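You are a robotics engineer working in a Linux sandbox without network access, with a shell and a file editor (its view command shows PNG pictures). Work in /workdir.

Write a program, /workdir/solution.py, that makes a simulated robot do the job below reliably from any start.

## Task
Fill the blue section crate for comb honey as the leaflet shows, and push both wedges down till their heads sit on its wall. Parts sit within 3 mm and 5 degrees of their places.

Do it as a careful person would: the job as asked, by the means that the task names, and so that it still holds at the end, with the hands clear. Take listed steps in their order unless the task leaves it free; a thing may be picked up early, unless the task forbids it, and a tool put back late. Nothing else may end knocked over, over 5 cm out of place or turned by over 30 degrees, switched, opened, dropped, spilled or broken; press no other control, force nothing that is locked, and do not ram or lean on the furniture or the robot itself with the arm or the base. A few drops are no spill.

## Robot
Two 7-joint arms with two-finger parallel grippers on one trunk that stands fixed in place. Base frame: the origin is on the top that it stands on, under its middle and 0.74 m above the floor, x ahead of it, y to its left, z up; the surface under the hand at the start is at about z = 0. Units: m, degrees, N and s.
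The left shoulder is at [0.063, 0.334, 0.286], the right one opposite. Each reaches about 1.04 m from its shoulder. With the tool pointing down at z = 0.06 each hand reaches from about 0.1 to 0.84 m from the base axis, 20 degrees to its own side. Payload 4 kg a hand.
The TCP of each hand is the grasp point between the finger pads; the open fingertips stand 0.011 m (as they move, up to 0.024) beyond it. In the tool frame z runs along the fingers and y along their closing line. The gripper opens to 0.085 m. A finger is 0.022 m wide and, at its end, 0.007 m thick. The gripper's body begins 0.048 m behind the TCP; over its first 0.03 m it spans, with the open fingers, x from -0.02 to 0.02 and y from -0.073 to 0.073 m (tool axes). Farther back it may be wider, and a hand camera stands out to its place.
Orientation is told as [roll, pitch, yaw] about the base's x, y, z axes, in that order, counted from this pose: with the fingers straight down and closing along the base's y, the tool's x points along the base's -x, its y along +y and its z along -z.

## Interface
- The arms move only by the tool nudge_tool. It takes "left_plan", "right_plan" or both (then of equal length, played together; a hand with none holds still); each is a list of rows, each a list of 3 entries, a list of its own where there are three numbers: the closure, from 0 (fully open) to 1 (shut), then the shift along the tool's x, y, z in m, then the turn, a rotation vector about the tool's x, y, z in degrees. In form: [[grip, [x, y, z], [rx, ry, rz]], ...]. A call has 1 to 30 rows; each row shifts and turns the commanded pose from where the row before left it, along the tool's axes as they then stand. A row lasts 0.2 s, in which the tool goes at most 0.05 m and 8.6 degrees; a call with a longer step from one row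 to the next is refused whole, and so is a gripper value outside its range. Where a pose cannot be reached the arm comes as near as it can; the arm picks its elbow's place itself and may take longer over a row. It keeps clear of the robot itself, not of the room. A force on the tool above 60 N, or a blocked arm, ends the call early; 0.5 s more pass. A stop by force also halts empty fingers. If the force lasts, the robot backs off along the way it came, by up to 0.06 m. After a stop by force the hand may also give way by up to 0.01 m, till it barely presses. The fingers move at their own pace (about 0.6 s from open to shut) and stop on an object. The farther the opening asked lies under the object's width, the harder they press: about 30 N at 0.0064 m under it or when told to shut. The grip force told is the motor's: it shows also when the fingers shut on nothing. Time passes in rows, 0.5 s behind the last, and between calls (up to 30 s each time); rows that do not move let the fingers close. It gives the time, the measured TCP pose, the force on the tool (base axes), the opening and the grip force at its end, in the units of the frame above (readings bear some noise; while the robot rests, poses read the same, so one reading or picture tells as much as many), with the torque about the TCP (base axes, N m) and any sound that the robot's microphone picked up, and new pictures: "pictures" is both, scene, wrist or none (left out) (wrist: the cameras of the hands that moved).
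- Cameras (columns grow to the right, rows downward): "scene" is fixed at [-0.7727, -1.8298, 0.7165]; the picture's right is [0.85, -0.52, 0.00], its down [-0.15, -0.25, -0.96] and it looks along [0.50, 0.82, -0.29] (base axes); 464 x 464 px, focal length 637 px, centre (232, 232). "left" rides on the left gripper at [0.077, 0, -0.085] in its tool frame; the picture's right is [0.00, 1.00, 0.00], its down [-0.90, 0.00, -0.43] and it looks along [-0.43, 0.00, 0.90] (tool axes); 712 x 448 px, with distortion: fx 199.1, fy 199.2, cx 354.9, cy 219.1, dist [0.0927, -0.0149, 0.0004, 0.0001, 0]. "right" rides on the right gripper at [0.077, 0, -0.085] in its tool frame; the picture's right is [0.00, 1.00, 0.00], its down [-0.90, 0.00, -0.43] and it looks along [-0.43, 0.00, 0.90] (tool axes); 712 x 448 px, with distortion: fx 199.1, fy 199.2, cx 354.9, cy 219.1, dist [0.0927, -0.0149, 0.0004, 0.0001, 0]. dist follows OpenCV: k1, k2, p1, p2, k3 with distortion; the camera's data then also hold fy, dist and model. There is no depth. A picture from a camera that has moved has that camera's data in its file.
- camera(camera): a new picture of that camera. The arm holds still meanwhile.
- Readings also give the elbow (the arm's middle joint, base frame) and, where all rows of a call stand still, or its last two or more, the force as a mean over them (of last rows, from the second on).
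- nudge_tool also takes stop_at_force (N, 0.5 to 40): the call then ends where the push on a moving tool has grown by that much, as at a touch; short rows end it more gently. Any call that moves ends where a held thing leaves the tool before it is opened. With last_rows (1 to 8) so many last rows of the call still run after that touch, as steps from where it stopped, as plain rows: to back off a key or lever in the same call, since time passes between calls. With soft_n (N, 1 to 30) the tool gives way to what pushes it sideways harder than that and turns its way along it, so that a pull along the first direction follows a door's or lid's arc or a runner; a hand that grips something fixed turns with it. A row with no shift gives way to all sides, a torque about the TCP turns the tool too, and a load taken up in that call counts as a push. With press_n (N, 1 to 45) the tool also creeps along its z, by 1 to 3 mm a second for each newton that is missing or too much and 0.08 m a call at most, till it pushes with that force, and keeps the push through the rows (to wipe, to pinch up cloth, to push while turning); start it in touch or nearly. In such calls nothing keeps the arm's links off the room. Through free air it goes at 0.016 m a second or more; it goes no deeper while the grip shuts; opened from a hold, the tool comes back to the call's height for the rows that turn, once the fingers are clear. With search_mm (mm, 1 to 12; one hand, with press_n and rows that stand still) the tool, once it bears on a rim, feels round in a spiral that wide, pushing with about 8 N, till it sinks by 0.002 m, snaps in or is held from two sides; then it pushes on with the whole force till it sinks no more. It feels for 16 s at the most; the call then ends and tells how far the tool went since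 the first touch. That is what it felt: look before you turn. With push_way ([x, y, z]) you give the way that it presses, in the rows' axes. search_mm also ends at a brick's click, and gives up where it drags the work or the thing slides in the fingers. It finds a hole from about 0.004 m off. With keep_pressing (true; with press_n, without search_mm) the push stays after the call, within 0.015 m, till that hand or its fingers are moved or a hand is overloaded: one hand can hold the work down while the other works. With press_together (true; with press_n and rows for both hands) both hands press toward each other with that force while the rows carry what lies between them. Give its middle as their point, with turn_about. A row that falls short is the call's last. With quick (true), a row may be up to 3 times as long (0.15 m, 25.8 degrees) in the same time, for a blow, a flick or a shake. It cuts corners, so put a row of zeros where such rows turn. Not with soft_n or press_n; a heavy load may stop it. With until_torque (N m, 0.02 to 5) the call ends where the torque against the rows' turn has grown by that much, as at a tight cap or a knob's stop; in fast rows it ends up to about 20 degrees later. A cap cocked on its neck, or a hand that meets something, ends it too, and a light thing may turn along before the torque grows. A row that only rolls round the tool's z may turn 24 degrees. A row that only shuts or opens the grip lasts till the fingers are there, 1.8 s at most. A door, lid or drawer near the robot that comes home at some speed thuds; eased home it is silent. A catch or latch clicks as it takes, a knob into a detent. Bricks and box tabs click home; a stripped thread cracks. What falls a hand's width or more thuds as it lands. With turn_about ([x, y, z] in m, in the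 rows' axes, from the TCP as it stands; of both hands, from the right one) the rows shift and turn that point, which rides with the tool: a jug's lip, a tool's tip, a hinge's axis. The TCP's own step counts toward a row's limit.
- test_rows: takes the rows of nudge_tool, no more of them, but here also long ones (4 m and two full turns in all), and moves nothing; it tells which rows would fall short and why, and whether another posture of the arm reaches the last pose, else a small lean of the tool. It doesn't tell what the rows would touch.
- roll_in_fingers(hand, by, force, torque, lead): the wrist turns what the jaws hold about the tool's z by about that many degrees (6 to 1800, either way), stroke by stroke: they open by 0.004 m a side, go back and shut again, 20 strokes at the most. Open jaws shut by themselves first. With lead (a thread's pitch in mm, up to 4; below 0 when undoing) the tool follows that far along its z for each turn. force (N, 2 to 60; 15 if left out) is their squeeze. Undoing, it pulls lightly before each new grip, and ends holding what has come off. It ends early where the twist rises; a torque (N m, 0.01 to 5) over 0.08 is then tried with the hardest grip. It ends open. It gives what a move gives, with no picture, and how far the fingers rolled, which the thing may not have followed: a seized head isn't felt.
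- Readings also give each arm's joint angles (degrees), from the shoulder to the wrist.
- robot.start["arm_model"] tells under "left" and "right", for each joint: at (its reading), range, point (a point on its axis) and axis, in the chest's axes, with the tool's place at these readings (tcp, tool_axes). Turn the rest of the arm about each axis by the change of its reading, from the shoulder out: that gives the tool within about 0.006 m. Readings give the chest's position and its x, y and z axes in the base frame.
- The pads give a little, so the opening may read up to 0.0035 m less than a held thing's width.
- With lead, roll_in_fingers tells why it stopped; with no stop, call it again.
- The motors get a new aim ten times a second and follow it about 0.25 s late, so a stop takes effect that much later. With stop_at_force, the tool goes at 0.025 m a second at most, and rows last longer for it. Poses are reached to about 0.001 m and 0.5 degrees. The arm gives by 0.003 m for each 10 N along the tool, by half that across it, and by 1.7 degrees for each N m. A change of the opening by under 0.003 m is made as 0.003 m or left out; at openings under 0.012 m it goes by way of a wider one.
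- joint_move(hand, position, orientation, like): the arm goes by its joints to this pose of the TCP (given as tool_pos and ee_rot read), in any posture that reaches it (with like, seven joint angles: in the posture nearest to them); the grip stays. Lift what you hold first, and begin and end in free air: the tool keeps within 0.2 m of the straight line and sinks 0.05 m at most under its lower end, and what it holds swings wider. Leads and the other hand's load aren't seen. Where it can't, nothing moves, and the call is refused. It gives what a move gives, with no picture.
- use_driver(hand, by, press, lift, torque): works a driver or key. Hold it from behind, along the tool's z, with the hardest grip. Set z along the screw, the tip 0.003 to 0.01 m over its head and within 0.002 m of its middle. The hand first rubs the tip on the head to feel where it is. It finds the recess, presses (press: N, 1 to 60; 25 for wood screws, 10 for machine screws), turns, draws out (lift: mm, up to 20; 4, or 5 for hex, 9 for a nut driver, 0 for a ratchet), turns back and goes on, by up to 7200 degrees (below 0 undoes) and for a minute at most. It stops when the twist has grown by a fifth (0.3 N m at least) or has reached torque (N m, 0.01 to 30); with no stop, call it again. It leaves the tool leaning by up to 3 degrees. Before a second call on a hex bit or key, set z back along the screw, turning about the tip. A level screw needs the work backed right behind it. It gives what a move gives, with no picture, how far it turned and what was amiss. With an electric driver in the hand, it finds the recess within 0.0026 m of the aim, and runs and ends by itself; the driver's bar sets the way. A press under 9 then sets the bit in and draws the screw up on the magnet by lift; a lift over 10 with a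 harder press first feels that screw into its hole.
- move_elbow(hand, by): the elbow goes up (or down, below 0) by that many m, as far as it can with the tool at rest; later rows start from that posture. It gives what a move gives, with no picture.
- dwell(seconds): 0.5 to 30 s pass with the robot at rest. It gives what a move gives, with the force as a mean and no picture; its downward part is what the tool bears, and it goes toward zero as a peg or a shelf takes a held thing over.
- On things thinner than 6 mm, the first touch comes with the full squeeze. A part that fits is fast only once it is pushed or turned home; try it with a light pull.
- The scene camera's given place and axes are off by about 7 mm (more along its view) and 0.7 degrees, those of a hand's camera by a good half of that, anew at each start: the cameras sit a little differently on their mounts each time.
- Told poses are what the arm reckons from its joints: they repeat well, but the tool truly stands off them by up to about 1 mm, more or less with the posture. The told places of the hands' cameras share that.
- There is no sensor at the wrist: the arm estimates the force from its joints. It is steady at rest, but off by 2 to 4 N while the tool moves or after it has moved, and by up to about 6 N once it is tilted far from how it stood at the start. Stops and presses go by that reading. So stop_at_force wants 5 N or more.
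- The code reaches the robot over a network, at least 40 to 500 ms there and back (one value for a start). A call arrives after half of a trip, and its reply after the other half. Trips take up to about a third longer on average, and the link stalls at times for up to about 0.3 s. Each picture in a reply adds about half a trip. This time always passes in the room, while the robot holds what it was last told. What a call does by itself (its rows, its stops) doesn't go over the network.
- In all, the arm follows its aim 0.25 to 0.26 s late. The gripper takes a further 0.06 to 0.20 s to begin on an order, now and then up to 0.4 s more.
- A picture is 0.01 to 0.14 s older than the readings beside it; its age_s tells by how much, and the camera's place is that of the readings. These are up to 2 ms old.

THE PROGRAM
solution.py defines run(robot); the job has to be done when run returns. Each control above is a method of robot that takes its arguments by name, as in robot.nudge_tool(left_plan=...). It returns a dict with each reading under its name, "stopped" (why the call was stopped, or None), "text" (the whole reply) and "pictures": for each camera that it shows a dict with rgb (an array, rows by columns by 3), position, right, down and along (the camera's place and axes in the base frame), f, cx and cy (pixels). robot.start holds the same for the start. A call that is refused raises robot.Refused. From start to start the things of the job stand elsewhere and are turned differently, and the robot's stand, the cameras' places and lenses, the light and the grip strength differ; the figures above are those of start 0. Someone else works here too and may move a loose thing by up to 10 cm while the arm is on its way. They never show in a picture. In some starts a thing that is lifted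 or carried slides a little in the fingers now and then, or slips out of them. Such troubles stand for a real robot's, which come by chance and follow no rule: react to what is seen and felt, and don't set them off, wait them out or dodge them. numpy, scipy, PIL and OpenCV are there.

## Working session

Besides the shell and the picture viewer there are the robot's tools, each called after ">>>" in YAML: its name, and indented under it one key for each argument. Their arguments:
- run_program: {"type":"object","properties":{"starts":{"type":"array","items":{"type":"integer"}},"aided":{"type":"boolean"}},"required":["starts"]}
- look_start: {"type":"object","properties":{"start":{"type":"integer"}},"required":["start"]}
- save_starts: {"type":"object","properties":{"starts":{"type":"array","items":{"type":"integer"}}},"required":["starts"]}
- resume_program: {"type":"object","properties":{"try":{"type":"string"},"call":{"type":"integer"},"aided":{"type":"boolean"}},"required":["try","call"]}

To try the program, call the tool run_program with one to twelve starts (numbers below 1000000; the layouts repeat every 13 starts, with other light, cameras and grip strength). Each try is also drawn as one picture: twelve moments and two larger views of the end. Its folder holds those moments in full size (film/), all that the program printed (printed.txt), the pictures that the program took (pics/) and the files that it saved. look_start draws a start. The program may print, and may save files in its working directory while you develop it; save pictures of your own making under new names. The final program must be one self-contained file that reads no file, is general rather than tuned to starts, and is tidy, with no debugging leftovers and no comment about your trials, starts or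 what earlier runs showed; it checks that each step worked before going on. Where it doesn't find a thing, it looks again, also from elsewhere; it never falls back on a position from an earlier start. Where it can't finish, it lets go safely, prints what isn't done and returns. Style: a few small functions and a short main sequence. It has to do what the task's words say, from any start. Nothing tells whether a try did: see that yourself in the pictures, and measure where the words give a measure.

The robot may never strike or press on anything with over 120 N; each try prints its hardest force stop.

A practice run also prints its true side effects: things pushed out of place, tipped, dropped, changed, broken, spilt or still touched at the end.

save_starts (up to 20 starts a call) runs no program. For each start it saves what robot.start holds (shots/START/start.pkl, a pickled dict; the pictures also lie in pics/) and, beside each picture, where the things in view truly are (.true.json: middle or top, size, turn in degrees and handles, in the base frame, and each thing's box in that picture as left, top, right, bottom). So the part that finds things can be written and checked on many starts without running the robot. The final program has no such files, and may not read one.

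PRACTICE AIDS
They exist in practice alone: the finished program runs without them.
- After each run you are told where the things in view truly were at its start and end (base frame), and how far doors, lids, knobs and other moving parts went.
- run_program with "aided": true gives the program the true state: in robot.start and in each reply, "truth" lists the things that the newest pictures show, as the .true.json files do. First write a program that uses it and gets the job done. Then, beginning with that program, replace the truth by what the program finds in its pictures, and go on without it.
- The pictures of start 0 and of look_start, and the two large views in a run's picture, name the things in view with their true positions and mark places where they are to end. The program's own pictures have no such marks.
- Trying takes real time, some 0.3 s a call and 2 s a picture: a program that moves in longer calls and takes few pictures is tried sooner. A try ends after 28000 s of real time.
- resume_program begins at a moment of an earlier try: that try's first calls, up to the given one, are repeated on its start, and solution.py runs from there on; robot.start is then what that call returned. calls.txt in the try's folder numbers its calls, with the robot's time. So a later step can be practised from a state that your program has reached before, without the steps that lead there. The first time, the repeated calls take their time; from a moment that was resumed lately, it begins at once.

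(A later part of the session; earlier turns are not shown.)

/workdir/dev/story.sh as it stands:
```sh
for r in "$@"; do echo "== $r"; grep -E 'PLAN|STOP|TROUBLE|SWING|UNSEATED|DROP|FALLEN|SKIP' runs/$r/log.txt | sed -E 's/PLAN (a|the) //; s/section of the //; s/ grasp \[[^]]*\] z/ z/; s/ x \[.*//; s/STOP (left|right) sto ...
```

>>> run_program:
  starts: [1,3,10,12,20,4,9,5,11]
  aided: true

```text
start 1: the program ran to its end; ended at 2027 s after 944 calls; force stops 0; side effects: none; picture: runs/019_start1/film.png
truly, at the start (base frame, m): section crate middle [0.162, 0.058, 0.038], turned -90.0 degrees; slotted separator middle [0.18, -0.211, 0.047], turned -74.0 degrees; honey section middle [0.217, 0.392, 0.054], turned 63.0 degrees; honey section middle [0.04, 0.224, 0.054], turned -6.0 degrees; honey section middle [0.23, 0.269, 0.054], turned 8.0 degrees; honey section middle [-0.001, 0.095, 0.054], turned -6.0 degrees; follower board middle [0.229, -0.198, 0.078], turned -74.0 degrees; wedge middle [0.028, -0.147, 0.051], turned -112.0 degrees; wedge middle [0.002, -0.212, 0.051], turned -112.0 degrees; section crate leaflet middle [0.424, 0.104, 0.133], turned -85.0 degrees; board rack middle [0.205, -0.204, 0.021], turned -74.0 degrees
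truly, at the end (base frame, m): section crate middle [0.162, 0.059, 0.038], turned -90.0 degrees; slotted separator middle [0.175, 0.083, 0.076], turned -1.0 degrees; honey section middle [0.216, 0.394, 0.054], turned 63.0 degrees; honey section middle [0.091, 0.218, 0.054], turned 109.0 degrees; honey section middle [0.236, 0.28, 0.054], turned 2.0 degrees; honey section middle [-0.003, 0.097, 0.054], turned -6.0 degrees; follower board middle [0.229, -0.198, 0.078], turned -74.0 degrees; wedge middle [0.028, -0.147, 0.051], turned -112.0 degrees; wedge middle [0.002, -0.212, 0.051], turned -112.0 degrees; section crate leaflet middle [0.424, 0.104, 0.133], turned -85.0 degrees; scrap tray middle [0.075, 0.655, 0.015], turned -90.0 degrees; board rack middle [0.205, -0.204, 0.021], turned -74.0 degrees; wedge rack middle [0.013, -0.179, 0.03], turned -112.0 degrees
truly, parts that move: yellow fittings box right lid wing turns from 90 (shut) to 0 (open) degrees: 0 at the start, 0 to 0 on the way, 0 at the end; yellow fittings box lid flap turns from 90 (shut) to 0 (open) degrees: 0 at the start, 0 to 0 on the way, 0 at the end; yellow fittings box left lid wing turns from 90 (shut) to 0 (open) degrees: 0 at the start, 0 to 0 on the way, 0 at the end; yellow fittings box lid turns from 90 (shut) to 0 (open) degrees: 0 at the start, 0 to 0 on the way, 0 at the end; yellow fittings box back wall turns from 90 (shut) to 0 (open) degrees: -0 at the start, -0 to -0 on the way, -0 at the end; yellow fittings box left back ear turns from 90 (shut) to 0 (open) degrees: 0 at the start, 0 to 0 on the way, 0 at the end; yellow fittings box right back ear turns from 90 (shut) to 0 (open) degrees: 0 at the start, 0 to 0 on the way, 0 at the end
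Trouble: the separator slipped out
Trouble: no room for the right arm
Trouble: no room for the right arm
skip the separator
Trouble: the section slipped out
Trouble: lost sight of the section in the hand
Trouble: the section doesn't go in
Trouble: the section doesn't go in
skip a section of the back row
Trouble: the section doesn't go in
Trouble: the section doesn't go in
skip a section of the back row

start 3: the program ran to its end; ended at 1279 s after 717 calls; force stops 0; side effects: none; picture: runs/019_start3/film.png
truly, at the start (base frame, m): section crate middle [0.201, -0.294, 0.038], turned 88.0 degrees; slotted separator middle [0.228, -0.003, 0.047], turned 81.0 degrees; honey section middle [0.108, -0.637, 0.054], turned -72.0 degrees; honey section middle [0.293, -0.519, 0.054], turned 173.0 degrees; honey section middle [0.373, -0.312, 0.054], turned 42.0 degrees; honey section middle [0.049, -0.482, 0.054], turned -82.0 degrees; follower board middle [0.178, 0.005, 0.078], turned 81.0 degrees; wedge middle [0.373, -0.078, 0.051], turned 91.0 degrees; wedge middle [0.372, -0.008, 0.051], turned 91.0 degrees; wedge rack middle [0.375, -0.043, 0.03], turned 91.0 degrees; scrap tray middle [0.275, -0.905, 0.015], turned 90.0 degrees; board rack middle [0.203, 0.001, 0.021], turned 81.0 degrees
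truly, at the end (base frame, m): section crate middle [0.203, -0.293, 0.038], turned 88.0 degrees; slotted separator middle [0.192, -0.293, 0.051], turned 88.0 degrees; honey section middle [0.165, -0.347, 0.059], turned -92.0 degrees; honey section middle [0.22, -0.24, 0.059], turned -92.0 degrees; honey section middle [0.216, -0.349, 0.059], turned 178.0 degrees; honey section middle [0.168, -0.237, 0.059], turned 88.0 degrees; follower board middle [0.247, -0.296, 0.073], turned 88.0 degrees; wedge middle [0.265, -0.23, 0.064], turned 88.0 degrees; wedge middle [0.26, -0.361, 0.064], turned 88.0 degrees; fittings box leaflet middle [-0.094, 0.55, 0.133], turned 90.0 degrees; yellow fittings box middle [0.235, 0.602, 0.002], turned 180.0 degrees; yellow fittings box back wall middle [0.235, 0.501, 0.002], turned to -0.0 degrees (shut 90.0, open 0.0); yellow fittings box right lid wing middle [0.135, 0.402, 0.002], turned to 0.0 degrees (shut 90.0, open 0.0); section crate leaflet middle [-0.113, -0.347, 0.133], turned 89.0 degrees; yellow fittings box lid middle [0.235, 0.405, 0.002], turned to 0.0 degrees (shut 90.0, open 0.0)
truly, parts that move: yellow fittings box left back ear turns from 90 (shut) to 0 (open) degrees: 0 at the start, 0 to 0 on the way, 0 at the end; yellow fittings box left side turns from 90 (shut) to 0 (open) degrees: 0 at the start, 0 to 0 on the way, 0 at the end; yellow fittings box left lid wing turns from 90 (shut) to 0 (open) degrees: 0 at the start, 0 to 0 on the way, 0 at the end; yellow fittings box back wall turns from 90 (shut) to 0 (open) degrees: -0 at the start, -0 to -0 on the way, -0 at the end; yellow fittings box lid turns from 90 (shut) to 0 (open) degrees: 0 at the start, 0 to 0 on the way, 0 at the end; yellow fittings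 box right lid wing turns from 90 (shut) to 0 (open) degrees: 0 at the start, 0 to 0 on the way, 0 at the end; yellow fittings box right side turns from 90 (shut) to 0 (open) degrees: 0 at the start, 0 to 0 on the way, 0 at the end; yellow fittings box right front ear turns from 90 (shut) to 0 (open) degrees: -0 at the start, -0 to -0 on the way, -0 at the end
Trouble: the separator slipped out
Trouble: the section slipped out
Trouble: the wedge slipped out
end, skipped 0

start 10: the program ran to its end; ended at 1494 s after 802 calls; force stops 0; side effects: none; picture: runs/019_start10/film.png
truly, at the start (base frame, m): section crate middle [0.197, 0.516, 0.038], turned 176.0 degrees; slotted separator middle [0.113, 0.74, 0.047], turned 112.0 degrees; honey section middle [0.338, 0.195, 0.054], turned 90.0 degrees; honey section middle [0.161, 0.224, 0.054], turned 98.0 degrees; honey section middle [0.22, 0.379, 0.054], turned 19.0 degrees; honey section middle [0.028, 0.215, 0.054], turned -141.0 degrees; follower board middle [0.067, 0.722, 0.078], turned 112.0 degrees; wedge middle [0.264, 0.685, 0.051], turned 106.0 degrees; wedge middle [0.244, 0.752, 0.051], turned 106.0 degrees; board rack middle [0.09, 0.731, 0.021], turned 112.0 degrees; wedge rack middle [0.256, 0.719, 0.03], turned 106.0 degrees; scrap tray middle [0.225, -0.155, 0.015], turned 90.0 degrees; yellow fittings box lid flap middle [0.185, 1.064, 0.002], turned to 0.0 degrees (shut 90.0, open 0.0)
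truly, at the end (base frame, m): section crate middle [0.199, 0.517, 0.038], turned 175.0 degrees; slotted separator middle [0.198, 0.506, 0.051], turned -5.0 degrees; honey section middle [0.255, 0.527, 0.059], turned 175.0 degrees; honey section middle [0.141, 0.485, 0.059], turned 175.0 degrees; honey section middle [0.145, 0.536, 0.059], turned 175.0 degrees; honey section middle [0.251, 0.476, 0.059], turned -4.0 degrees; follower board middle [0.203, 0.561, 0.073], turned -4.0 degrees; wedge middle [0.269, 0.571, 0.064], turned 175.0 degrees; wedge middle [0.139, 0.581, 0.064], turned 175.0 degrees; new disc middle [0.155, -0.625, 0.009], turned 160.0 degrees; board rack middle [0.09, 0.731, 0.021], turned 112.0 degrees; wedge rack middle [0.256, 0.719, 0.03], turned 106.0 degrees; section crate leaflet middle [-0.155, 0.403, 0.133], turned 94.0 degrees; cracked disc middle [0.285, -0.625, 0.009], turned 50.0 degrees
truly, parts that move: yellow fittings box lid flap turns from 90 (shut) to 0 (open) degrees: 0 at the start, 0 to 0 on the way, 0 at the end; yellow fittings box left lid wing turns from 90 (shut) to 0 (open) degrees: 0 at the start, 0 to 0 on the way, 0 at the end; yellow fittings box lid turns from 90 (shut) to 0 (open) degrees: 0 at the start, 0 to 0 on the way, 0 at the end; yellow fittings box right lid wing turns from 90 (shut) to 0 (open) degrees: 0 at the start, 0 to 0 on the way, 0 at the end
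Trouble: the separator slipped out
Trouble: the section slipped out
Trouble: the wedge slipped out
end, skipped 0

start 12: the program ran to its end; ended at 2304 s after 1097 calls; force stops 0; side effects: sc section on the floor; picture: runs/019_start12/film.png
truly, at the start (base frame, m): section crate middle [0.275, -0.481, 0.038], turned -177.0 degrees; slotted separator middle [0.199, -0.71, 0.047], turned -63.0 degrees; honey section middle [0.004, -0.205, 0.054], turned -132.0 degrees; honey section middle [0.032, -0.501, 0.054], turned -33.0 degrees; honey section middle [0.132, -0.161, 0.054], turned -102.0 degrees; honey section middle [0.238, -0.29, 0.054], turned -116.0 degrees; follower board middle [0.244, -0.687, 0.078], turned -63.0 degrees; wedge middle [0.053, -0.675, 0.051], turned -93.0 degrees; wedge middle [0.049, -0.745, 0.051], turned -93.0 degrees; section crate leaflet middle [0.514, -0.385, 0.133], turned -87.0 degrees; board rack middle [0.222, -0.698, 0.021], turned -63.0 degrees
truly, at the end (base frame, m): section crate middle [0.275, -0.477, 0.038], turned -177.0 degrees; honey section middle [0.22, -0.465, 0.059], turned -177.0 degrees; honey section middle [-0.24, -0.285, -0.716], turned 39.0 degrees; honey section middle [0.33, -0.459, 0.059], turned -177.0 degrees; honey section middle [0.222, -0.516, 0.059], turned -177.0 degrees; follower board middle [0.273, -0.433, 0.073], turned 3.0 degrees; wedge middle [0.208, -0.421, 0.064], turned -177.0 degrees; wedge middle [0.337, -0.414, 0.064], turned -177.0 degrees; section crate leaflet middle [0.514, -0.385, 0.133], turned -87.0 degrees; board rack middle [0.222, -0.698, 0.021], turned -63.0 degrees; wedge rack middle [0.049, -0.71, 0.03], turned -93.0 degrees
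truly, parts that move: yellow fittings box lid flap turns from 90 (shut) to 0 (open) degrees: 0 at the start, 0 to 0 on the way, 0 at the end; yellow fittings box right lid wing turns from 90 (shut) to 0 (open) degrees: 0 at the start, 0 to 0 on the way, 0 at the end; yellow fittings box lid turns from 90 (shut) to 0 (open) degrees: 0 at the start, 0 to 0 on the way, 0 at the end; yellow fittings box left lid wing turns from 90 (shut) to 0 (open) degrees: 0 at the start, 0 to 0 on the way, 0 at the end
Trouble: the separator slipped out
Trouble: the section slipped out
Trouble: can't find the section
Trouble: can't find the section
skip a section of the back row
Trouble: the wedge slipped out
Trouble: the wedge slipped out
Trouble: the wedge isn't where it was
end, skipped 1

start 20: the program ran to its end; ended at 1254 s after 694 calls; force stops 0; side effects: none; picture: runs/019_start20/film.png
truly, at the start (base frame, m): section crate middle [0.451, 0.285, 0.038], turned -119.0 degrees; slotted separator middle [0.72, 0.464, 0.047], turned 55.0 degrees; honey section middle [0.137, 0.226, 0.054], turned -43.0 degrees; honey section middle [0.609, 0.194, 0.054], turned 104.0 degrees; honey section middle [0.366, -0.06, 0.054], turned 129.0 degrees; honey section middle [0.526, 0.08, 0.054], turned 124.0 degrees; follower board middle [0.679, 0.493, 0.078], turned 55.0 degrees; wedge middle [0.711, 0.287, 0.051], turned 66.0 degrees; wedge middle [0.739, 0.351, 0.051], turned 66.0 degrees; section crate leaflet middle [0.384, 0.588, 0.133], turned 43.0 degrees; board rack middle [0.7, 0.479, 0.021], turned 55.0 degrees; wedge rack middle [0.727, 0.318, 0.03], turned 66.0 degrees
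truly, at the end (base frame, m): section crate middle [0.45, 0.282, 0.038], turned -119.0 degrees; slotted separator middle [0.459, 0.277, 0.051], turned 61.0 degrees; honey section middle [0.41, 0.241, 0.059], turned -119.0 degrees; honey section middle [0.455, 0.216, 0.059], turned 61.0 degrees; honey section middle [0.508, 0.312, 0.059], turned -119.0 degrees; honey section middle [0.463, 0.337, 0.059], turned -119.0 degrees; follower board middle [0.411, 0.303, 0.073], turned 61.0 degrees; wedge middle [0.368, 0.372, 0.008], turned 60.0 degrees; wedge middle [0.429, 0.367, 0.064], turned -119.0 degrees; section crate leaflet middle [0.384, 0.588, 0.133], turned 43.0 degrees; cracked disc middle [-0.169, -0.573, 0.009], turned 5.0 degrees
truly, parts that move: yellow fittings box lid flap turns from 90 (shut) to 0 (open) degrees: 0 at the start, 0 to 0 on the way, 0 at the end
Trouble: the separator slipped out
Trouble: the separator slipped out
Trouble: the section slipped out
Trouble: the wedge slipped out
Trouble: no hand can take the wedge
Trouble: no hand can take the wedge
skip a wedge
end, skipped 1

start 4: the program ran to its end; ended at 1139 s after 614 calls; force stops 0; side effects: none; picture: runs/019_start4/film.png
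truly, at the start (base frame, m): section crate middle [0.207, -0.338, 0.038], turned 93.0 degrees; slotted separator middle [0.18, -0.062, 0.047], turned 71.0 degrees; honey section middle [0.372, -0.55, 0.054], turned 75.0 degrees; honey section middle [0.362, -0.285, 0.054], turned -43.0 degrees; honey section middle [0.21, -0.562, 0.054], turned 3.0 degrees; honey section middle [0.067, -0.468, 0.054], turned 73.0 degrees; follower board middle [0.132, -0.046, 0.078], turned 71.0 degrees; wedge middle [0.319, -0.106, 0.051], turned 58.0 degrees; wedge middle [0.355, -0.046, 0.051], turned 58.0 degrees; wedge rack middle [0.339, -0.077, 0.03], turned 58.0 degrees; board rack middle [0.156, -0.054, 0.021], turned 71.0 degrees
truly, at the end (base frame, m): section crate middle [0.207, -0.338, 0.038], turned 92.0 degrees; honey section middle [0.168, -0.284, 0.059], turned 92.0 degrees; honey section middle [0.22, -0.284, 0.059], turned -88.0 degrees; honey section middle [0.247, -0.644, 0.024], turned 4.0 degrees; honey section middle [0.224, -0.392, 0.059], turned 92.0 degrees; follower board middle [0.251, -0.337, 0.073], turned 92.0 degrees; wedge middle [0.362, -0.34, 0.008], turned -86.0 degrees; wedge middle [0.269, -0.401, 0.064], turned 92.0 degrees; wedge rack middle [0.339, -0.077, 0.03], turned 59.0 degrees; section crate leaflet middle [-0.109, -0.33, 0.133], turned 88.0 degrees; board rack middle [0.155, -0.053, 0.021], turned 71.0 degrees
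truly, parts that move: yellow fittings box left back ear turns from 90 (shut) to 0 (open) degrees: 0 at the start, 0 to 0 on the way, 0 at the end; yellow fittings box left lid wing turns from 90 (shut) to 0 (open) degrees: 0 at the start, 0 to 0 on the way, 0 at the end; yellow fittings box left side turns from 90 (shut) to 0 (open) degrees: 0 at the start, 0 to 0 on the way, 0 at the end; yellow fittings box back wall turns from 90 (shut) to 0 (open) degrees: -0 at the start, -0 to -0 on the way, -0 at the end; yellow fittings box lid turns from 90 (shut) to 0 (open) degrees: 0 at the start, 0 to 0 on the way, 0 at the end; yellow fittings box right side turns from 90 (shut) to 0 (open) degrees: 0 at the start, 0 to 0 on the way, 0 at the end; yellow fittings box front wall turns from 90 (shut) to 0 (open) degrees: -0 at the start, -0 to -0 on the way, -0 at the end; yellow fittings box inner wall turns from 90 (shut) to 0 (open) degrees: 0 at the start, 0 to 0 on the way, 0 at the end
Trouble: the section slipped out
Trouble: the section isn't where it was
Trouble: the section isn't where it was
skip a section of the back row
Trouble: the wedge slipped out
Trouble: the wedge slipped out
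end, skipped 1

start 9: the program ran to its end; ended at 1432 s after 725 calls; force stops 0; side effects: sc wedge on the floor; picture: runs/019_start9/film.png
truly, at the start (base frame, m): section crate middle [0.248, -0.282, 0.038], turned -173.0 degrees; slotted separator middle [0.168, -0.041, 0.047], turned 87.0 degrees; honey section middle [0.363, -0.463, 0.054], turned 96.0 degrees; honey section middle [0.069, -0.461, 0.054], turned 45.0 degrees; honey section middle [0.269, -0.461, 0.054], turned 69.0 degrees; honey section middle [0.083, -0.575, 0.054], turned 160.0 degrees; follower board middle [0.118, -0.038, 0.078], turned 87.0 degrees; wedge middle [0.282, -0.138, 0.051], turned 100.0 degrees; wedge middle [0.27, -0.069, 0.051], turned 100.0 degrees; wedge rack middle [0.278, -0.104, 0.03], turned 100.0 degrees
truly, at the end (base frame, m): section crate middle [0.249, -0.28, 0.038], turned -174.0 degrees; slotted separator middle [0.251, -0.291, 0.051], turned 6.0 degrees; honey section middle [0.303, -0.259, 0.059], turned -174.0 degrees; honey section middle [0.193, -0.271, 0.059], turned -174.0 degrees; honey section middle [0.199, -0.322, 0.059], turned -175.0 degrees; honey section middle [0.307, -0.311, 0.059], turned -174.0 degrees; follower board middle [0.245, -0.236, 0.073], turned -174.0 degrees; wedge middle [0.179, -0.227, 0.064], turned -174.0 degrees; wedge middle [0.408, 0.058, -0.732], turned -125.0 degrees; section crate leaflet middle [-0.115, -0.384, 0.133], turned 85.0 degrees
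truly, parts that move: yellow fittings box right side turns from 90 (shut) to 0 (open) degrees: 0 at the start, 0 to 0 on the way, 0 at the end; yellow fittings box right front ear turns from 90 (shut) to 0 (open) degrees: -0 at the start, -0 to -0 on the way, -0 at the end; yellow fittings box right back ear turns from 90 (shut) to 0 (open) degrees: 0 at the start, 0 to 0 on the way, 0 at the end; yellow fittings box front wall turns from 90 (shut) to 0 (open) degrees: -0 at the start, -0 to -0 on the way, -0 at the end; yellow fittings box left lid wing turns from 90 (shut) to 0 (open) degrees: 0 at the start, 0 to 0 on the way, 0 at the end; yellow fittings box left back ear turns from 90 (shut) to 0 (open) degrees: 0 at the start, 0 to 0 on the way, 0 at the end; yellow fittings box lid turns from 90 (shut) to 0 (open) degrees: 0 at the start, 0 to 0 on the way, 0 at the end; yellow fittings box back wall turns from 90 (shut) to 0 (open) degrees: -0 at the start, -0 to -0 on the way, -0 at the end
Trouble: the separator slipped out
Trouble: the section slipped out
Trouble: the section slipped out
Trouble: the wedge slipped out
Trouble: the wedge isn't where it was
Trouble: the wedge isn't where it was
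skip a wedge
end, skipped 1

start 5: the program ran to its end; ended at 1403 s after 770 calls; force stops 0; side effects: sc wedge on the floor; picture: runs/019_start5/film.png
truly, at the start (base frame, m): section crate middle [0.587, 0.178, 0.038], turned 44.0 degrees; slotted separator middle [0.628, 0.498, 0.047], turned 59.0 degrees; honey section middle [0.418, -0.05, 0.054], turned 71.0 degrees; honey section middle [0.351, 0.063, 0.054], turned -137.0 degrees; honey section middle [0.385, 0.25, 0.054], turned 70.0 degrees; honey section middle [0.508, 0.347, 0.054], turned 131.0 degrees; follower board middle [0.585, 0.523, 0.078], turned 59.0 degrees; wedge middle [0.635, 0.372, 0.051], turned 30.0 degrees; wedge middle [0.696, 0.408, 0.051], turned 30.0 degrees; section crate leaflet middle [0.332, 0.579, 0.133], turned 47.0 degrees; board rack middle [0.606, 0.51, 0.021], turned 59.0 degrees; wedge rack middle [0.667, 0.388, 0.03], turned 30.0 degrees
truly, at the end (base frame, m): section crate middle [0.588, 0.178, 0.038], turned 44.0 degrees; slotted separator middle [0.58, 0.185, 0.051], turned 44.0 degrees; honey section middle [0.637, 0.205, 0.059], turned 44.0 degrees; honey section middle [0.602, 0.242, 0.059], turned -136.0 degrees; honey section middle [0.523, 0.167, 0.059], turned 44.0 degrees; honey section middle [0.558, 0.129, 0.059], turned 133.0 degrees; follower board middle [0.618, 0.146, 0.073], turned 44.0 degrees; wedge middle [0.582, 0.09, 0.064], turned 44.0 degrees; wedge middle [1.036, -0.295, -0.728], turned 131.0 degrees; section crate leaflet middle [0.332, 0.579, 0.133], turned 47.0 degrees; cracked disc middle [-0.17, -0.573, 0.009], turned 5.0 degrees; board rack middle [0.607, 0.51, 0.021], turned 59.0 degrees
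truly, parts that move: yellow fittings box lid flap turns from 90 (shut) to 0 (open) degrees: 0 at the start, 0 to 0 on the way, 0 at the end; yellow fittings box lid turns from 90 (shut) to 0 (open) degrees: 0 at the start, 0 to 0 on the way, 0 at the end
Trouble: the section slipped out
Trouble: did not fall
Trouble: the wedge slipped out
Trouble: can't find the wedge
Trouble: can't find the wedge
skip a wedge
end, skipped 1

start 11: the program ran to its end; ended at 1673 s after 873 calls; force stops 0; side effects: sc section on the floor; picture: runs/019_start11/film.png
truly, at the start (base frame, m): section crate middle [0.223, 0.246, 0.038], turned 87.0 degrees; slotted separator middle [0.238, 0.569, 0.047], turned 105.0 degrees; honey section middle [0.396, 0.171, 0.054], turned 99.0 degrees; honey section middle [0.229, 0.026, 0.054], turned 105.0 degrees; honey section middle [0.389, 0.331, 0.054], turned 22.0 degrees; honey section middle [0.077, 0.192, 0.054], turned -54.0 degrees; follower board middle [0.19, 0.556, 0.078], turned 105.0 degrees; wedge middle [0.344, 0.434, 0.051], turned 89.0 degrees; wedge middle [0.345, 0.504, 0.051], turned 89.0 degrees; wedge rack middle [0.347, 0.469, 0.03], turned 89.0 degrees; board rack middle [0.214, 0.563, 0.021], turned 105.0 degrees
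truly, at the end (base frame, m): section crate middle [0.224, 0.245, 0.038], turned 87.0 degrees; slotted separator middle [0.213, 0.245, 0.051], turned -93.0 degrees; honey section middle [0.241, 0.299, 0.059], turned 87.0 degrees; honey section middle [0.235, 0.19, 0.059], turned 87.0 degrees; honey section middle [0.157, 0.421, -0.716], turned 169.0 degrees; honey section middle [0.19, 0.301, 0.059], turned -93.0 degrees; follower board middle [0.268, 0.244, 0.073], turned 87.0 degrees; wedge middle [0.287, 0.308, 0.064], turned 87.0 degrees; wedge middle [0.28, 0.178, 0.064], turned 87.0 degrees; scrap tray middle [0.275, -0.305, 0.015], turned 90.0 degrees; wedge rack middle [0.348, 0.469, 0.03], turned 89.0 degrees; section crate leaflet middle [-0.103, 0.283, 0.133], turned 88.0 degrees
truly, parts that move: yellow fittings box lid flap turns from 90 (shut) to 0 (open) degrees: 0 at the start, 0 to 0 on the way, 0 at the end; yellow fittings box lid turns from 90 (shut) to 0 (open) degrees: 0 at the start, 0 to 0 on the way, 0 at the end; yellow fittings box left lid wing turns from 90 (shut) to 0 (open) degrees: 0 at the start, 0 to 0 on the way, 0 at the end; yellow fittings box right lid wing turns from 90 (shut) to 0 (open) degrees: 0 at the start, 0 to 0 on the way, 0 at the end; yellow fittings box back wall turns from 90 (shut) to 0 (open) degrees: -0 at the start, -0 to -0 on the way, -0 at the end
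Trouble: the separator slipped out
Trouble: the section slipped out
Trouble: can't find the section
Trouble: can't find the section
skip a section of the back row
Trouble: the follower slipped out
Trouble: the wedge slipped out
end, skipped 1
```

```bash
cd /workdir; bash dev/story.sh 019_start1 019_start12 019_start20 019_start4 019_start9 019_start5 019_start11 | grep -vE '^\[[0-9]+\] (back row|front row) .* w48 .* -?0\.(00[01])?\] z' | cut -c1-125
```

```text
== 019_start1
[81] separator [0. 0.011 0.013] w3 left effort 4.6 part [0.18 -0.212 0.01] z [0. 0. -1.]
[137] DROP separator [0.166 0.044 0.206]
[140] TROUBLE the separator slipped out
[280] FALLEN separator v26 [0.176 0.087 0.078] up [-0. 1. 0.002] low 0.0762
[280] stop [-0.132 -0.107 0.108] w74 right effort 8.1 part [0.171 0.05 0.078] z [0. -1. -0.]
[338] TROUBLE no room for the right arm
[452] stop [-0.132 -0.107 0.109] w74 right effort 8.1 part [0.171 0.051 0.078] z [0. -1. -0.]
[510] TROUBLE no room for the right arm
[543] SKIP the separator
[688] DROP section [0.06 0.096 0.199]
[691] TROUBLE the section slipped out
[831] FALLEN section v79 [0.085 0.19 0.057] up [-0.001 0.621 0.784] low -0.0000
[831] back row [0.054 0.037 0.005] w48 left effort 9.9 part [0.07 0.219 0.015] z [0. 0. -1.]
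[886] TROUBLE lost sight of the section in the hand
[903] TROUBLE no free way for the right arm
[946] STOP(the force on the tool )
[1102] TROUBLE no free way for the right arm
[1148] STOP(the force on the tool )
[1184] TROUBLE the section doesn't go in
[1405] TROUBLE no free way for the right arm
[1451] STOP(the force on the tool )
[1490] TROUBLE the section doesn't go in
[1545] SKIP a back row
[1700] STOP(the force on the tool )
[1736] TROUBLE the section doesn't go in
[1748] SWING OFF left [79. 4. 90. 123. -14. 86. -16.] [-24. -6. -27. 1. 3. -2. -6.]
[1934] STOP(the force on the tool )
[1970] TROUBLE the section doesn't go in
[2027] SKIP a back row
== 019_start12
[79] separator [0. 0.011 0.013] w3 right effort 2.7 part [0.201 -0.709 0.011] z [0. 0. -1.]
[141] STOP(the held thing left th)
[141] TROUBLE the separator slipped out
[248] FALLEN separator v30 [0.276 -0.491 0.052] up [-0.001 0.001 1.] low 0.0151
[248] separator [0. 0.011 0.013] w3 right effort 1.0 part [0.276 -0.491 0.015] z [-0.174 0. -0.985]
[372] DROP section [0.065 -0.518 0.168]
[375] TROUBLE the section slipped out
[475] FALLEN section v61 None
[503] FALLEN section v65 None
[532] FALLEN section v69 None
[593] FALLEN section v73 None
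[593] TROUBLE can't find the section
[697] FALLEN section v86 None
[727] FALLEN section v90 None
[756] FALLEN section v94 None
[816] FALLEN section v98 None
[816] TROUBLE can't find the section
[834] SKIP a back row
[1151] follower [0. -0.044 0.005] w10 right effort 2.6 part [0.244 -0.688 0.01] z [0.174 0. -0.985]
[1232] wedge [0.065 -0.06 0.023] w24 right effort 5.8 part [0.053 -0.675 0.01] z [-0. -0.342 -0.94]
[1268] DROP wedge [0.183 -0.639 0.172]
[1271] TROUBLE the wedge slipped out
[1358] FALLEN wedge v188 [0.162 -0.562 0.009] up [-0.032 -0.999 -0.006] low -0.0013
[1358] wedge [-0.065 -0.06 0.023] w24 right effort 1.3 part [0.049 -0.745 0.009] z [0. 0. -1.]
[1431] PLAN none wedge [0.162 -0.562 0.009]
[1431] PLAN drag [0.188 -0.563 0.02] [-0.108 -0.019 0.] right z [0. 0.259 -0.966]
[1466] STOP(the force on the tool )
[1556] FALLEN wedge v213 [0.156 -0.563 0.009] up [-0.033 -0.999 -0.011] low -0.0015
[1556] PLAN none wedge [0.156 -0.563 0.009]
[1556] PLAN drag [0.182 -0.564 0.02] [-0.103 -0.038 0.] right z [0. 0.259 -0.966]
[1578] STOP(the force on the tool )
[1671] FALLEN wedge v226 [0.153 -0.563 0.009] up [-0.044 -0.999 -0.013] low -0.0019
[1671] PLAN none wedge [0.153 -0.563 0.009]
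[1671] PLAN drag [0.179 -0.564 0.019] [0.197 -0.035 0.] right z [0. 0.259 -0.966]
[1794] FALLEN wedge v239 [0.083 -0.567 0.009] up [-0.012 -1. -0.017] low -0.0017
[1794] stop [0.032 -0.177 0.009] w24 right effort 10.5 part [0.042 -0.563 0.01] z [-0. 0.94 -0.342]
[1861] DROP wedge [0.204 -0.376 0.157]
[1865] TROUBLE the wedge slipped out
[1983] FALLEN wedge v254 [0.157 -0.329 0.112] up [0.026 0.594 0.804] low 0.0778
[1983] wedge [0.065 -0.06 0.023] w20 right effort 16.6 part [0.168 -0.351 0.079] z [0.5 0. -0.866]
[2002] TROUBLE the wedge isn't where it was
[2115] FALLEN wedge v268 [0.213 -0.378 0.009] up [0.028 0.988 0.152] low 0.0006
[2115] stop [0.111 -0.347 0.009] w24 left effort 14.5 part [0.25 -0.362 0.003] z [0. -0.866 0.5]
[2216] wedge [0.065 -0.06 0.023] w24 right effort 13.0 part [0.146 -0.135 0.01] z [-0. -0.766 -0.643]
== 019_start20
[69] separator [0. 0.011 0.013] w3 left effort 2.9 part [0.721 0.464 0.009] z [0. 0. -1.]
[102] STOP(the held thing left th)
[102] TROUBLE the separator slipped out
[162] separator [0. 0.011 0.013] w3 left effort 2.9 part [0.713 0.454 0.01] z [0. 0. -1.]
[192] DROP separator [0.692 0.379 0.167]
[194] TROUBLE the separator slipped out
[282] FALLEN separator v37 [0.701 0.359 0.032] up [-0. -0.513 0.858] low -0.0005
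[282] separator [0. 0.011 0.013] w3 left effort 12.7 part [0.686 0.37 0.] z [-0.342 0. -0.94]
[393] DROP section [0.413 -0.024 0.187]
[396] TROUBLE the section slipped out
[729] follower [0. -0.044 0.005] w10 left effort 2.2 part [0.679 0.493 0.01] z [0. 0. -1.]
[798] wedge [-0.065 -0.06 0.023] w24 left effort 2.5 part [0.738 0.352 0.01] z [-0. -0.174 -0.985]
[878] wedge [0.065 -0.06 0.023] w24 left effort 1.7 part [0.711 0.288 0.01] z [0. 0. -1.]
[923] DROP wedge [0.389 0.443 0.175]
[926] TROUBLE the wedge slipped out
[1000] FALLEN wedge v171 [0.391 0.404 0.011] up [-1. 0.018 0.001] low -0.0015
[1000] PLAN none wedge [0.391 0.404 0.011]
[1000] PLAN drag [0.399 0.405 0.023] [-0.071 -0.084 0.] left z [-0. -0.259 -0.966]
[1030] STOP(the force on the tool )
[1113] FALLEN wedge v184 [0.368 0.372 0.008] up [0.006 0.987 0.16] low -0.0009
[1113] PLAN none wedge [0.368 0.372 0.008]
[1113] TROUBLE no hand can take the wedge
[1189] PLAN none wedge [0.368 0.372 0.007]
[1189] TROUBLE no hand can take the wedge
[1206] SKIP a wedge
== 019_start4
[69] separator [0. 0.011 0.013] w3 left effort 7.1 part [0.18 -0.062 0.011] z [0. 0. -1.]
[185] DROP section [0.229 -0.534 0.167]
[188] TROUBLE the section slipped out
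[257] back row [0.054 0.037 0.005] w48 right effort 12.0 part [-0.05 -0.502 0.018] z [0.5 0. -0.866]
[289] TROUBLE the section isn't where it was
[354] back row [0.054 0.037 0.005] w48 right effort 12.8 part [-0.049 -0.502 0.019] z [0.643 0. -0.766]
[379] TROUBLE the section isn't where it was
[383] SKIP a back row
[647] follower [0. -0.044 0.005] w10 left effort 2.9 part [0.132 -0.045 0.011] z [-0.174 0. -0.985]
[707] wedge [-0.065 -0.06 0.023] w24 right effort 2.9 part [0.356 -0.046 0.01] z [0. 0.174 -0.985]
[746] DROP wedge [0.336 -0.245 0.176]
[749] TROUBLE the wedge slipped out
[854] FALLEN wedge v137 [0.312 -0.252 0.011] up [-0.006 -1. -0.007] low 0.0007
[854] wedge [0.065 -0.06 0.023] w24 left effort 0.4 part [0.319 -0.106 0.01] z [0. 0. -1.]
[908] stop [0.486 -0.129 0.009] w24 right effort 2.4 part [0.353 -0.254 0.011] z [-0. 0.985 0.174]
[956] DROP wedge [0.296 0.021 0.123]
[959] TROUBLE the wedge slipped out
[1070] FALLEN wedge v164 [0.278 0.044 0.013] up [-1. -0.005 -0.005] low 0.0010
[1070] wedge [-0.065 -0.06 0.023] w20 right effort 18.0 part [0.272 0.084 0.013] z [0.94 0. -0.342]
== 019_start9
[78] separator [0. 0.011 0.013] w3 left effort 3.2 part [0.168 -0.04 0.011] z [0. 0. -1.]
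[117] DROP separator [0.246 -0.26 0.164]
[120] TROUBLE the separator slipped out
[237] FALLEN separator v26 [0.248 -0.258 0.086] up [-0.18 -0.019 0.983] low 0.0298
[237] separator [0. 0.011 0.013] w3 left effort 1.2 part [0.253 -0.255 0.049] z [0.174 0. -0.985]
[430] STOP(the held thing left th)
[430] TROUBLE the section slipped out
[709] STOP(the held thing left th)
[709] TROUBLE the section slipped out
[842] follower [0. -0.044 0.005] w10 left effort 1.9 part [0.119 -0.038 0.01] z [0. 0. -1.]
[915] wedge [0.065 -0.06 0.023] w24 left effort 3.4 part [0.282 -0.139 0.01] z [0. 0.342 -0.94]
[988] wedge [-0.065 -0.06 0.023] w24 left effort 0.7 part [0.27 -0.07 0.01] z [0. 0. -1.]
[1019] DROP wedge [0.298 -0.158 0.163]
[1023] TROUBLE the wedge slipped out
[1133] FALLEN wedge v175 None
[1177] FALLEN wedge v179 None
[1229] FALLEN wedge v183 None
[1263] FALLEN wedge v187 [0.283 -0.84 0.156] up [0.008 -0.954 -0.299] low 0.1343
[1263] stop [-0.039 0.455 0.011] w24 right effort 1.8 part [0.295 -0.802 0.168] z [-0. 0.985 0.174]
[1286] TROUBLE the wedge isn't where it was
[1347] stop [0.039 0.364 0.01] w24 right effort 1.9 part [0.295 -0.802 0.169] z [-0. 0.985 0.174]
[1366] TROUBLE the wedge isn't where it was
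[1369] SKIP a wedge
== 019_start5
[65] separator [0. 0.011 0.013] w3 left effort 2.7 part [0.628 0.498 0.01] z [0. 0. -1.]
[390] DROP section [0.511 0.345 0.165]
[393] TROUBLE the section slipped out
[465] FALLEN section v90 [0.401 0.396 0.023] up [-0.001 1. 0.002] low -0.0011
[465] stop [-0.177 0.245 0.001] w3 right effort 10.6 part [0.442 0.432 0.023] z [0. -0.766 -0.643]
[626] follower [0. -0.044 0.005] w10 left effort 1.0 part [0.584 0.524 0.009] z [0. 0. -1.]
[661] DROP follower [0.642 0.242 0.2]
[664] TROUBLE did not fall
[763] follower [0. -0.044 0.005] w10 left effort 1.0 part [0.585 0.523 0.01] z [0. 0. -1.]
[820] wedge [-0.065 -0.06 0.023] w24 left effort 0.3 part [0.635 0.373 0.01] z [0. 0. -1.]
[913] wedge [0.065 -0.06 0.023] w24 left effort 0.3 part [0.696 0.409 0.009] z [0. 0. -1.]
[942] DROP wedge [0.69 0.236 0.176]
[945] STOP(the held thing left th)
[945] TROUBLE the wedge slipped out
[1018] FALLEN wedge v180 None
[1059] FALLEN wedge v184 None
[1090] FALLEN wedge v188 None
[1133] FALLEN wedge v192 None
[1133] TROUBLE can't find the wedge
[1215] FALLEN wedge v205 None
[1256] FALLEN wedge v209 None
[1288] FALLEN wedge v213 None
[1339] FALLEN wedge v217 None
[1339] TROUBLE can't find the wedge
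[1360] SKIP a wedge
== 019_start11
[81] separator [0. 0.011 0.013] w3 left effort 7.7 part [0.237 0.569 0.014] z [-0.342 0. -0.94]
[109] STOP(the held thing left th)
[109] TROUBLE the separator slipped out
[193] FALLEN separator v26 [0.284 0.539 0.025] up [0. -0.774 0.633] low 0.0001
[193] stop [0.323 0.002 0.01] w3 left effort 14.3 part [0.313 0.54 0.001] z [-0.643 0. -0.766]
[272] separator [0. 0.011 0.013] w3 left effort 7.8 part [0.238 0.568 0.011] z [-0.342 0. -0.94]
[394] DROP section [0.322 0.333 0.167]
[397] TROUBLE the section slipped out
[505] FALLEN section v67 None
[554] FALLEN section v71 None
[582] FALLEN section v75 None
[637] FALLEN section v79 None
[637] TROUBLE can't find the section
[747] FALLEN section v92 None
[796] FALLEN section v96 None
[826] FALLEN section v100 None
[881] FALLEN section v104 None
[881] TROUBLE can't find the section
[897] SKIP a back row
[1145] follower [0. -0.044 0.005] w10 left effort 4.5 part [0.189 0.556 0.009] z [0. 0. -1.]
[1182] DROP follower [0.302 0.405 0.201]
[1185] TROUBLE the follower slipped out
[1246] follower [0. -0.044 0.005] w10 right effort 4.0 part [0.306 0.403 -0.001] z [0.5 0. -0.866]
[1314] wedge [0.065 -0.06 0.023] w24 left effort 2.0 part [0.345 0.434 0.009] z [0. 0.174 -0.985]
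[1377] wedge [-0.065 -0.06 0.023] w24 left effort 1.5 part [0.346 0.504 0.009] z [0. 0. -1.]
[1405] DROP wedge [0.33 0.425 0.178]
[1408] TROUBLE the wedge slipped out
[1495] FALLEN wedge v219 [0.267 0.407 0.011] up [-1. 0.007 0.004] low -0.0011
[1495] stop [-0.291 -0.105 0.012] w20 left effort 7.9 part [0.299 0.433 0.011] z [0.866 -0. 0.5]
[1566] wedge [-0.065 -0.06 0.023] w20 left effort 15.0 part [0.314 -0.051 0.012] z [0.866 0. -0.5]
```

```bash
cd /workdir && wc -l src/*.py && ls runs | tail -20 && cat dev/build.py && cat dev/hooks.py && cat dev/slips.py
```

```text
  148 src/a_geometry.py
   97 src/b_parts.py
  135 src/c_arms.py
  155 src/d_pictures.py
  152 src/e_fitting.py
  138 src/ea_finding.py
  326 src/f_robot.py
  230 src/g_planning.py
  322 src/h_job.py
 1703 total
017_start6
017_start8
017_start9
018_start0
018_start11
018_start2
018_start4
018_start5
018_start6
018_start8
018_start9
019_start1
019_start10
019_start11
019_start12
019_start20
019_start3
019_start4
019_start5
019_start9
import glob,sys
s=''.join(open(f).read().rstrip('\n')+'\n\n' for f in sorted(glob.glob('/workdir/src/*.py'))).rstrip('\n')+'\n'
for f in sys.argv[1:]: s+=open('/workdir/dev/'+f+'.py').read()
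open('/workdir/solution.py','w').write(s); compile(s,'s','exec'); print(len(s.split('\n')),'lines')

# ================================================================ dev hooks
import pickle as _pk, time as _tm, sys as _sys
np.set_printoptions(precision=3, suppress=True, linewidth=200, legacy='1.25')
_N=[0]; _T0=_tm.time(); _LAST={'t':0,'calls':0}; _LOG=open('log.txt','w')
def log(*a): print(f"[{_LAST['t']:.0f}]",*a,file=_LOG,flush=True)
def _md(v): return ' '.join(f'{x:.1f}' for x in np.r_[v[:3]*1000,np.degrees(v[3:])])
def _wrap(owner,name):
    def deco(f):
        if owner is None: old=globals()[name]; globals()[name]=lambda *a,**k:f(old,*a,**k)
        else: old=getattr(owner,name); setattr(owner,name,lambda *a,**k:f(old,*a,**k))
    return deco
@_wrap(Cell,'view')
def _(old,self,name,picture):
    v=old(self,name,picture); v.n=_N[0]; _N[0]+=1; _LAST['cell']=self
    arms={h:dict(tool=a.tool,joints=a.joints,opening=a.opening,mount=a.camera.mount,cast=a.camera.cast,load=a.load and (a.load.kind,a.load.pose)) for h,a in self.arms.items()}
    _pk.dump(dict(name=name,picture=picture,arms=arms,things=[(t.kind,t.pose,[(c.kind,c.pose) for c in t.contents]) for t in self.things],bench=hasattr(self,'bench') and (self.bench.frame,self.bench.stations,self.bench.feet),truth=_LAST.get('truth'),t=_LAST['t']),open(f'v{v.n:03d}.pkl','wb'))
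    return v
@_wrap(Cell,'look')
def _(old,self,*arm):
    class R:
        def __getattr__(s,n): return getattr(robot,n)
        def camera(s,**k):
            r=robot.camera(**k); _LAST['truth']=r.get('truth'); return r
    robot=self.robot; self.robot=R()
    try: return old(self,*arm)
    finally: self.robot=robot
@_wrap(Arm,'read')
def _(old,self,reply):
    old(self,reply); _LAST['t']=reply['time']
    if reply['stopped']: log('  STOP',self.hand,reply['stopped'],'tool',self.tool[:3,3],'F',self.force,'w',self.opening)
    for l in reply['text'].split('\n'):
        if any(k in l for k in('sound','thud','click','short','slip','left the')): log('  TEXT',l[:200])
@_wrap(Cell,'travel')
def _(old,self,arm,goal):
    old(self,arm,goal); log('  travel',arm.hand,goal.round(),'off',(arm.joints-goal).round())
@_wrap(Arm,'swing')
def _(old,self,j):
    old(self,j)
    if norm(links(self.hand,self.joints)[0]-links(self.hand,j)[0])[0]>0.03: log('  SWING OFF',self.hand,j.round(),(self.joints-j).round())
@_wrap(Arm,'feel')
def _(old,self,goal,*a,**k):
    r=old(self,goal,*a,**k); log('  feel',r,'off',_md(between(goal[-1],self.tool)),'F',self.force); return r
@_wrap(Arm,'grip')
def _(old,self,w):
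    old(self,w); log(f'  grip {w*1000:.1f} -> {self.opening*1000:.1f} {self.squeeze}N')
@_wrap(None,'examine')
def _(old,views,slacks,*a,**k):
    before={t:t.pose for t in slacks}; r=old(views,slacks,*a,**k); cell=_LAST['cell']
    if len(views)<=2:
        crate=next((t for t in slacks if t.kind=='crate'),None)
        log(f'  v{views[0].n}{"+"*(len(views)-1)}',' | '.join(f"{t.kind[:3]} {s:.2f} "+(f"at {_md(between(crate.pose,t.pose@pose(yaw=180*((inv(crate.pose)@t.pose)[0,0]<0))))} " if crate and t is not crate else '')+(f"moved {_md(between(before[t],t.pose))}" if len(slacks)==1 or (len(slacks)==2 and t is not crate) else '') for t,s in zip(slacks,r)))
    return r
@_wrap(None,'plan_next')
def _(old,*a,**k):
    p=old(*a,**k)
    if not p.hand: log('PLAN none',p.part.kind,p.part.middle); return p
    log('PLAN',p.place.name,p.place.pose[:3,3],f'w{p.grasp.width*1000:.0f}',p.hand,f'effort {p.effort:.1f} part',p.part.pose[:3,3],'grasp',p.grasp.pose[:3,3],'z',p.grasp.pose[:3,2],'x',p.grasp.pose[:3,0],'real',round(_tm.time()-_T0),'cpu',round(_tm.process_time()),'MB',__import__('resource').getrusage(0).ru_maxrss//1000); return p
@_wrap(None,'seated')
def _(old,cell,views,place,lim):
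    r=old(cell,views,place,lim); log('SEATED' if r else 'UNSEATED',place.kind,_md(between(place.pose,place.part.pose))); return r
@_wrap(None,'take_stock')
def _(old,cell):
    log('STOCK'); old(cell); log('  stock:',' | '.join(f'{t.kind} {t.pose[:3,3]} {np.degrees(np.arctan2(t.pose[1,0],t.pose[0,0])):.0f}'+(f' TILT {np.degrees(np.arccos(t.pose[2,2])):.0f}' if t.pose[2,2]<0.999 else '') for t in cell.things))
@_wrap(Trouble,'__init__')
def _(old,self,*a):
    old(self,*a); log('TROUBLE',*a)
@_wrap(None,'misfit')
def _(old,cell,eyes,goal):
    r=old(cell,eyes,goal); log(f'  misfit {r*1000:.1f}:',_md(between(cell.crate.pose@goal@pose(yaw=180*(goal[0,0]<0)),eyes[0].held().pose@pose(yaw=180*(goal[0,0]<0))))); return r
@_wrap(None,'find_fallen')
def _(old,views,kind,*a):
    t=old(views,kind,*a); log('FALLEN',kind,f'v{views[-1].n}',t and f'{t.middle} up {t.pose[2,:3]} low {t.points[:,2].min():.4f}'); return t
@_wrap(None,'plan_touch')
def _(old,cell,spot,*a):
    r=old(cell,spot,*a)
    if a and r: log('PLAN drag',spot[:3,3],a[0],r[0],'z',r[2][:3,2])
    return r

# ---- dev: lets parts slip on their way, to practise the recovery
_DROP={}
@_wrap(Cell,'travel')
def _(old,cell,arm,goal):
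    k=sum(bool(p.part) for p in cell.places)+_DROP['skipped']
    if not (arm.load and k in _DROP['at']): return old(cell,arm,goal)
    _DROP['at'].remove(k); rnd=_DROP['rnd']
    way=joint_line(route(cell.room(arm.hand),arm.hand,arm.joints,goal,arm.points(),arm.load),1)
    i=min(int(rnd.uniform(0.03,0.8)*len(way)),len(way)-1); old(cell,arm,way[i])
    d=links(arm.hand,way[min(i+4,len(way)-1)])[2][0][:3,3]-arm.tool[:3,3]; d=unit(d)*0.006*(norm(d)>0.004)
    load,a=arm.load,arm.closure; log('DROP',load.kind,arm.held().middle); arm.load=None; arm.closure=max(0,1-(arm.opening+0.008+0.012*(load.kind=="separator"))/0.085)
    arm.follow([pose(*d*j)@arm.aim for j in (1,2,3,3,3,3,3)]); arm.load=load; arm.closure=a; arm.follow([arm.aim]); arm.follow([arm.aim])
    raise Trouble('did not fall')
def run(robot):
    rnd=np.random.default_rng(int(abs(robot.start['left_tool_pos'][0]+robot.start['right_tool_pos'][1])*1e5)+SEED)
    _DROP.update(rnd=rnd,skipped=0,at={rnd.choice([0,5,6]),rnd.integers(1,5),7})
    cell,troubles=Cell(robot,leaflet_steps()),[]
    while len(troubles)<12:
        try:
            take_stock(cell)
            while not all(place.part for place in cell.places): fetch_next(cell)
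            if not _DROP['skipped']:
                for place in cell.steps[-1]: press(cell,place)
                inspect(cell)
            return print('end, skipped',_DROP['skipped'])
        except Trouble as t:
            print('Trouble:',t); troubles.append(str(t)); free_hands(cell)
            empty=[p for p in cell.places if not p.part]
            if empty and troubles[-2:]==[str(t)]*2 and 'slipped' not in str(t):
                p=empty[0]; log('SKIP',p.name); print('skip',p.name); _DROP['skipped']+=1; troubles.append(''); STOCK[p.kind]-=1
                cell.places.remove(p); [g.remove(p) for g in cell.steps if p in g]
                odd=[x for x in cell.things if x.kind==p.kind]
                if missing(cell,p.kind)<0:
                    x=min(odd,key=lambda x:x.pose[2,2]); x.kind,x.contents='junk',(Thing(p.kind,np.eye(4)),)
SHAPES['junk']=Solid([block((-1,1),(-1,1),(0,1))]); SEED=2
```

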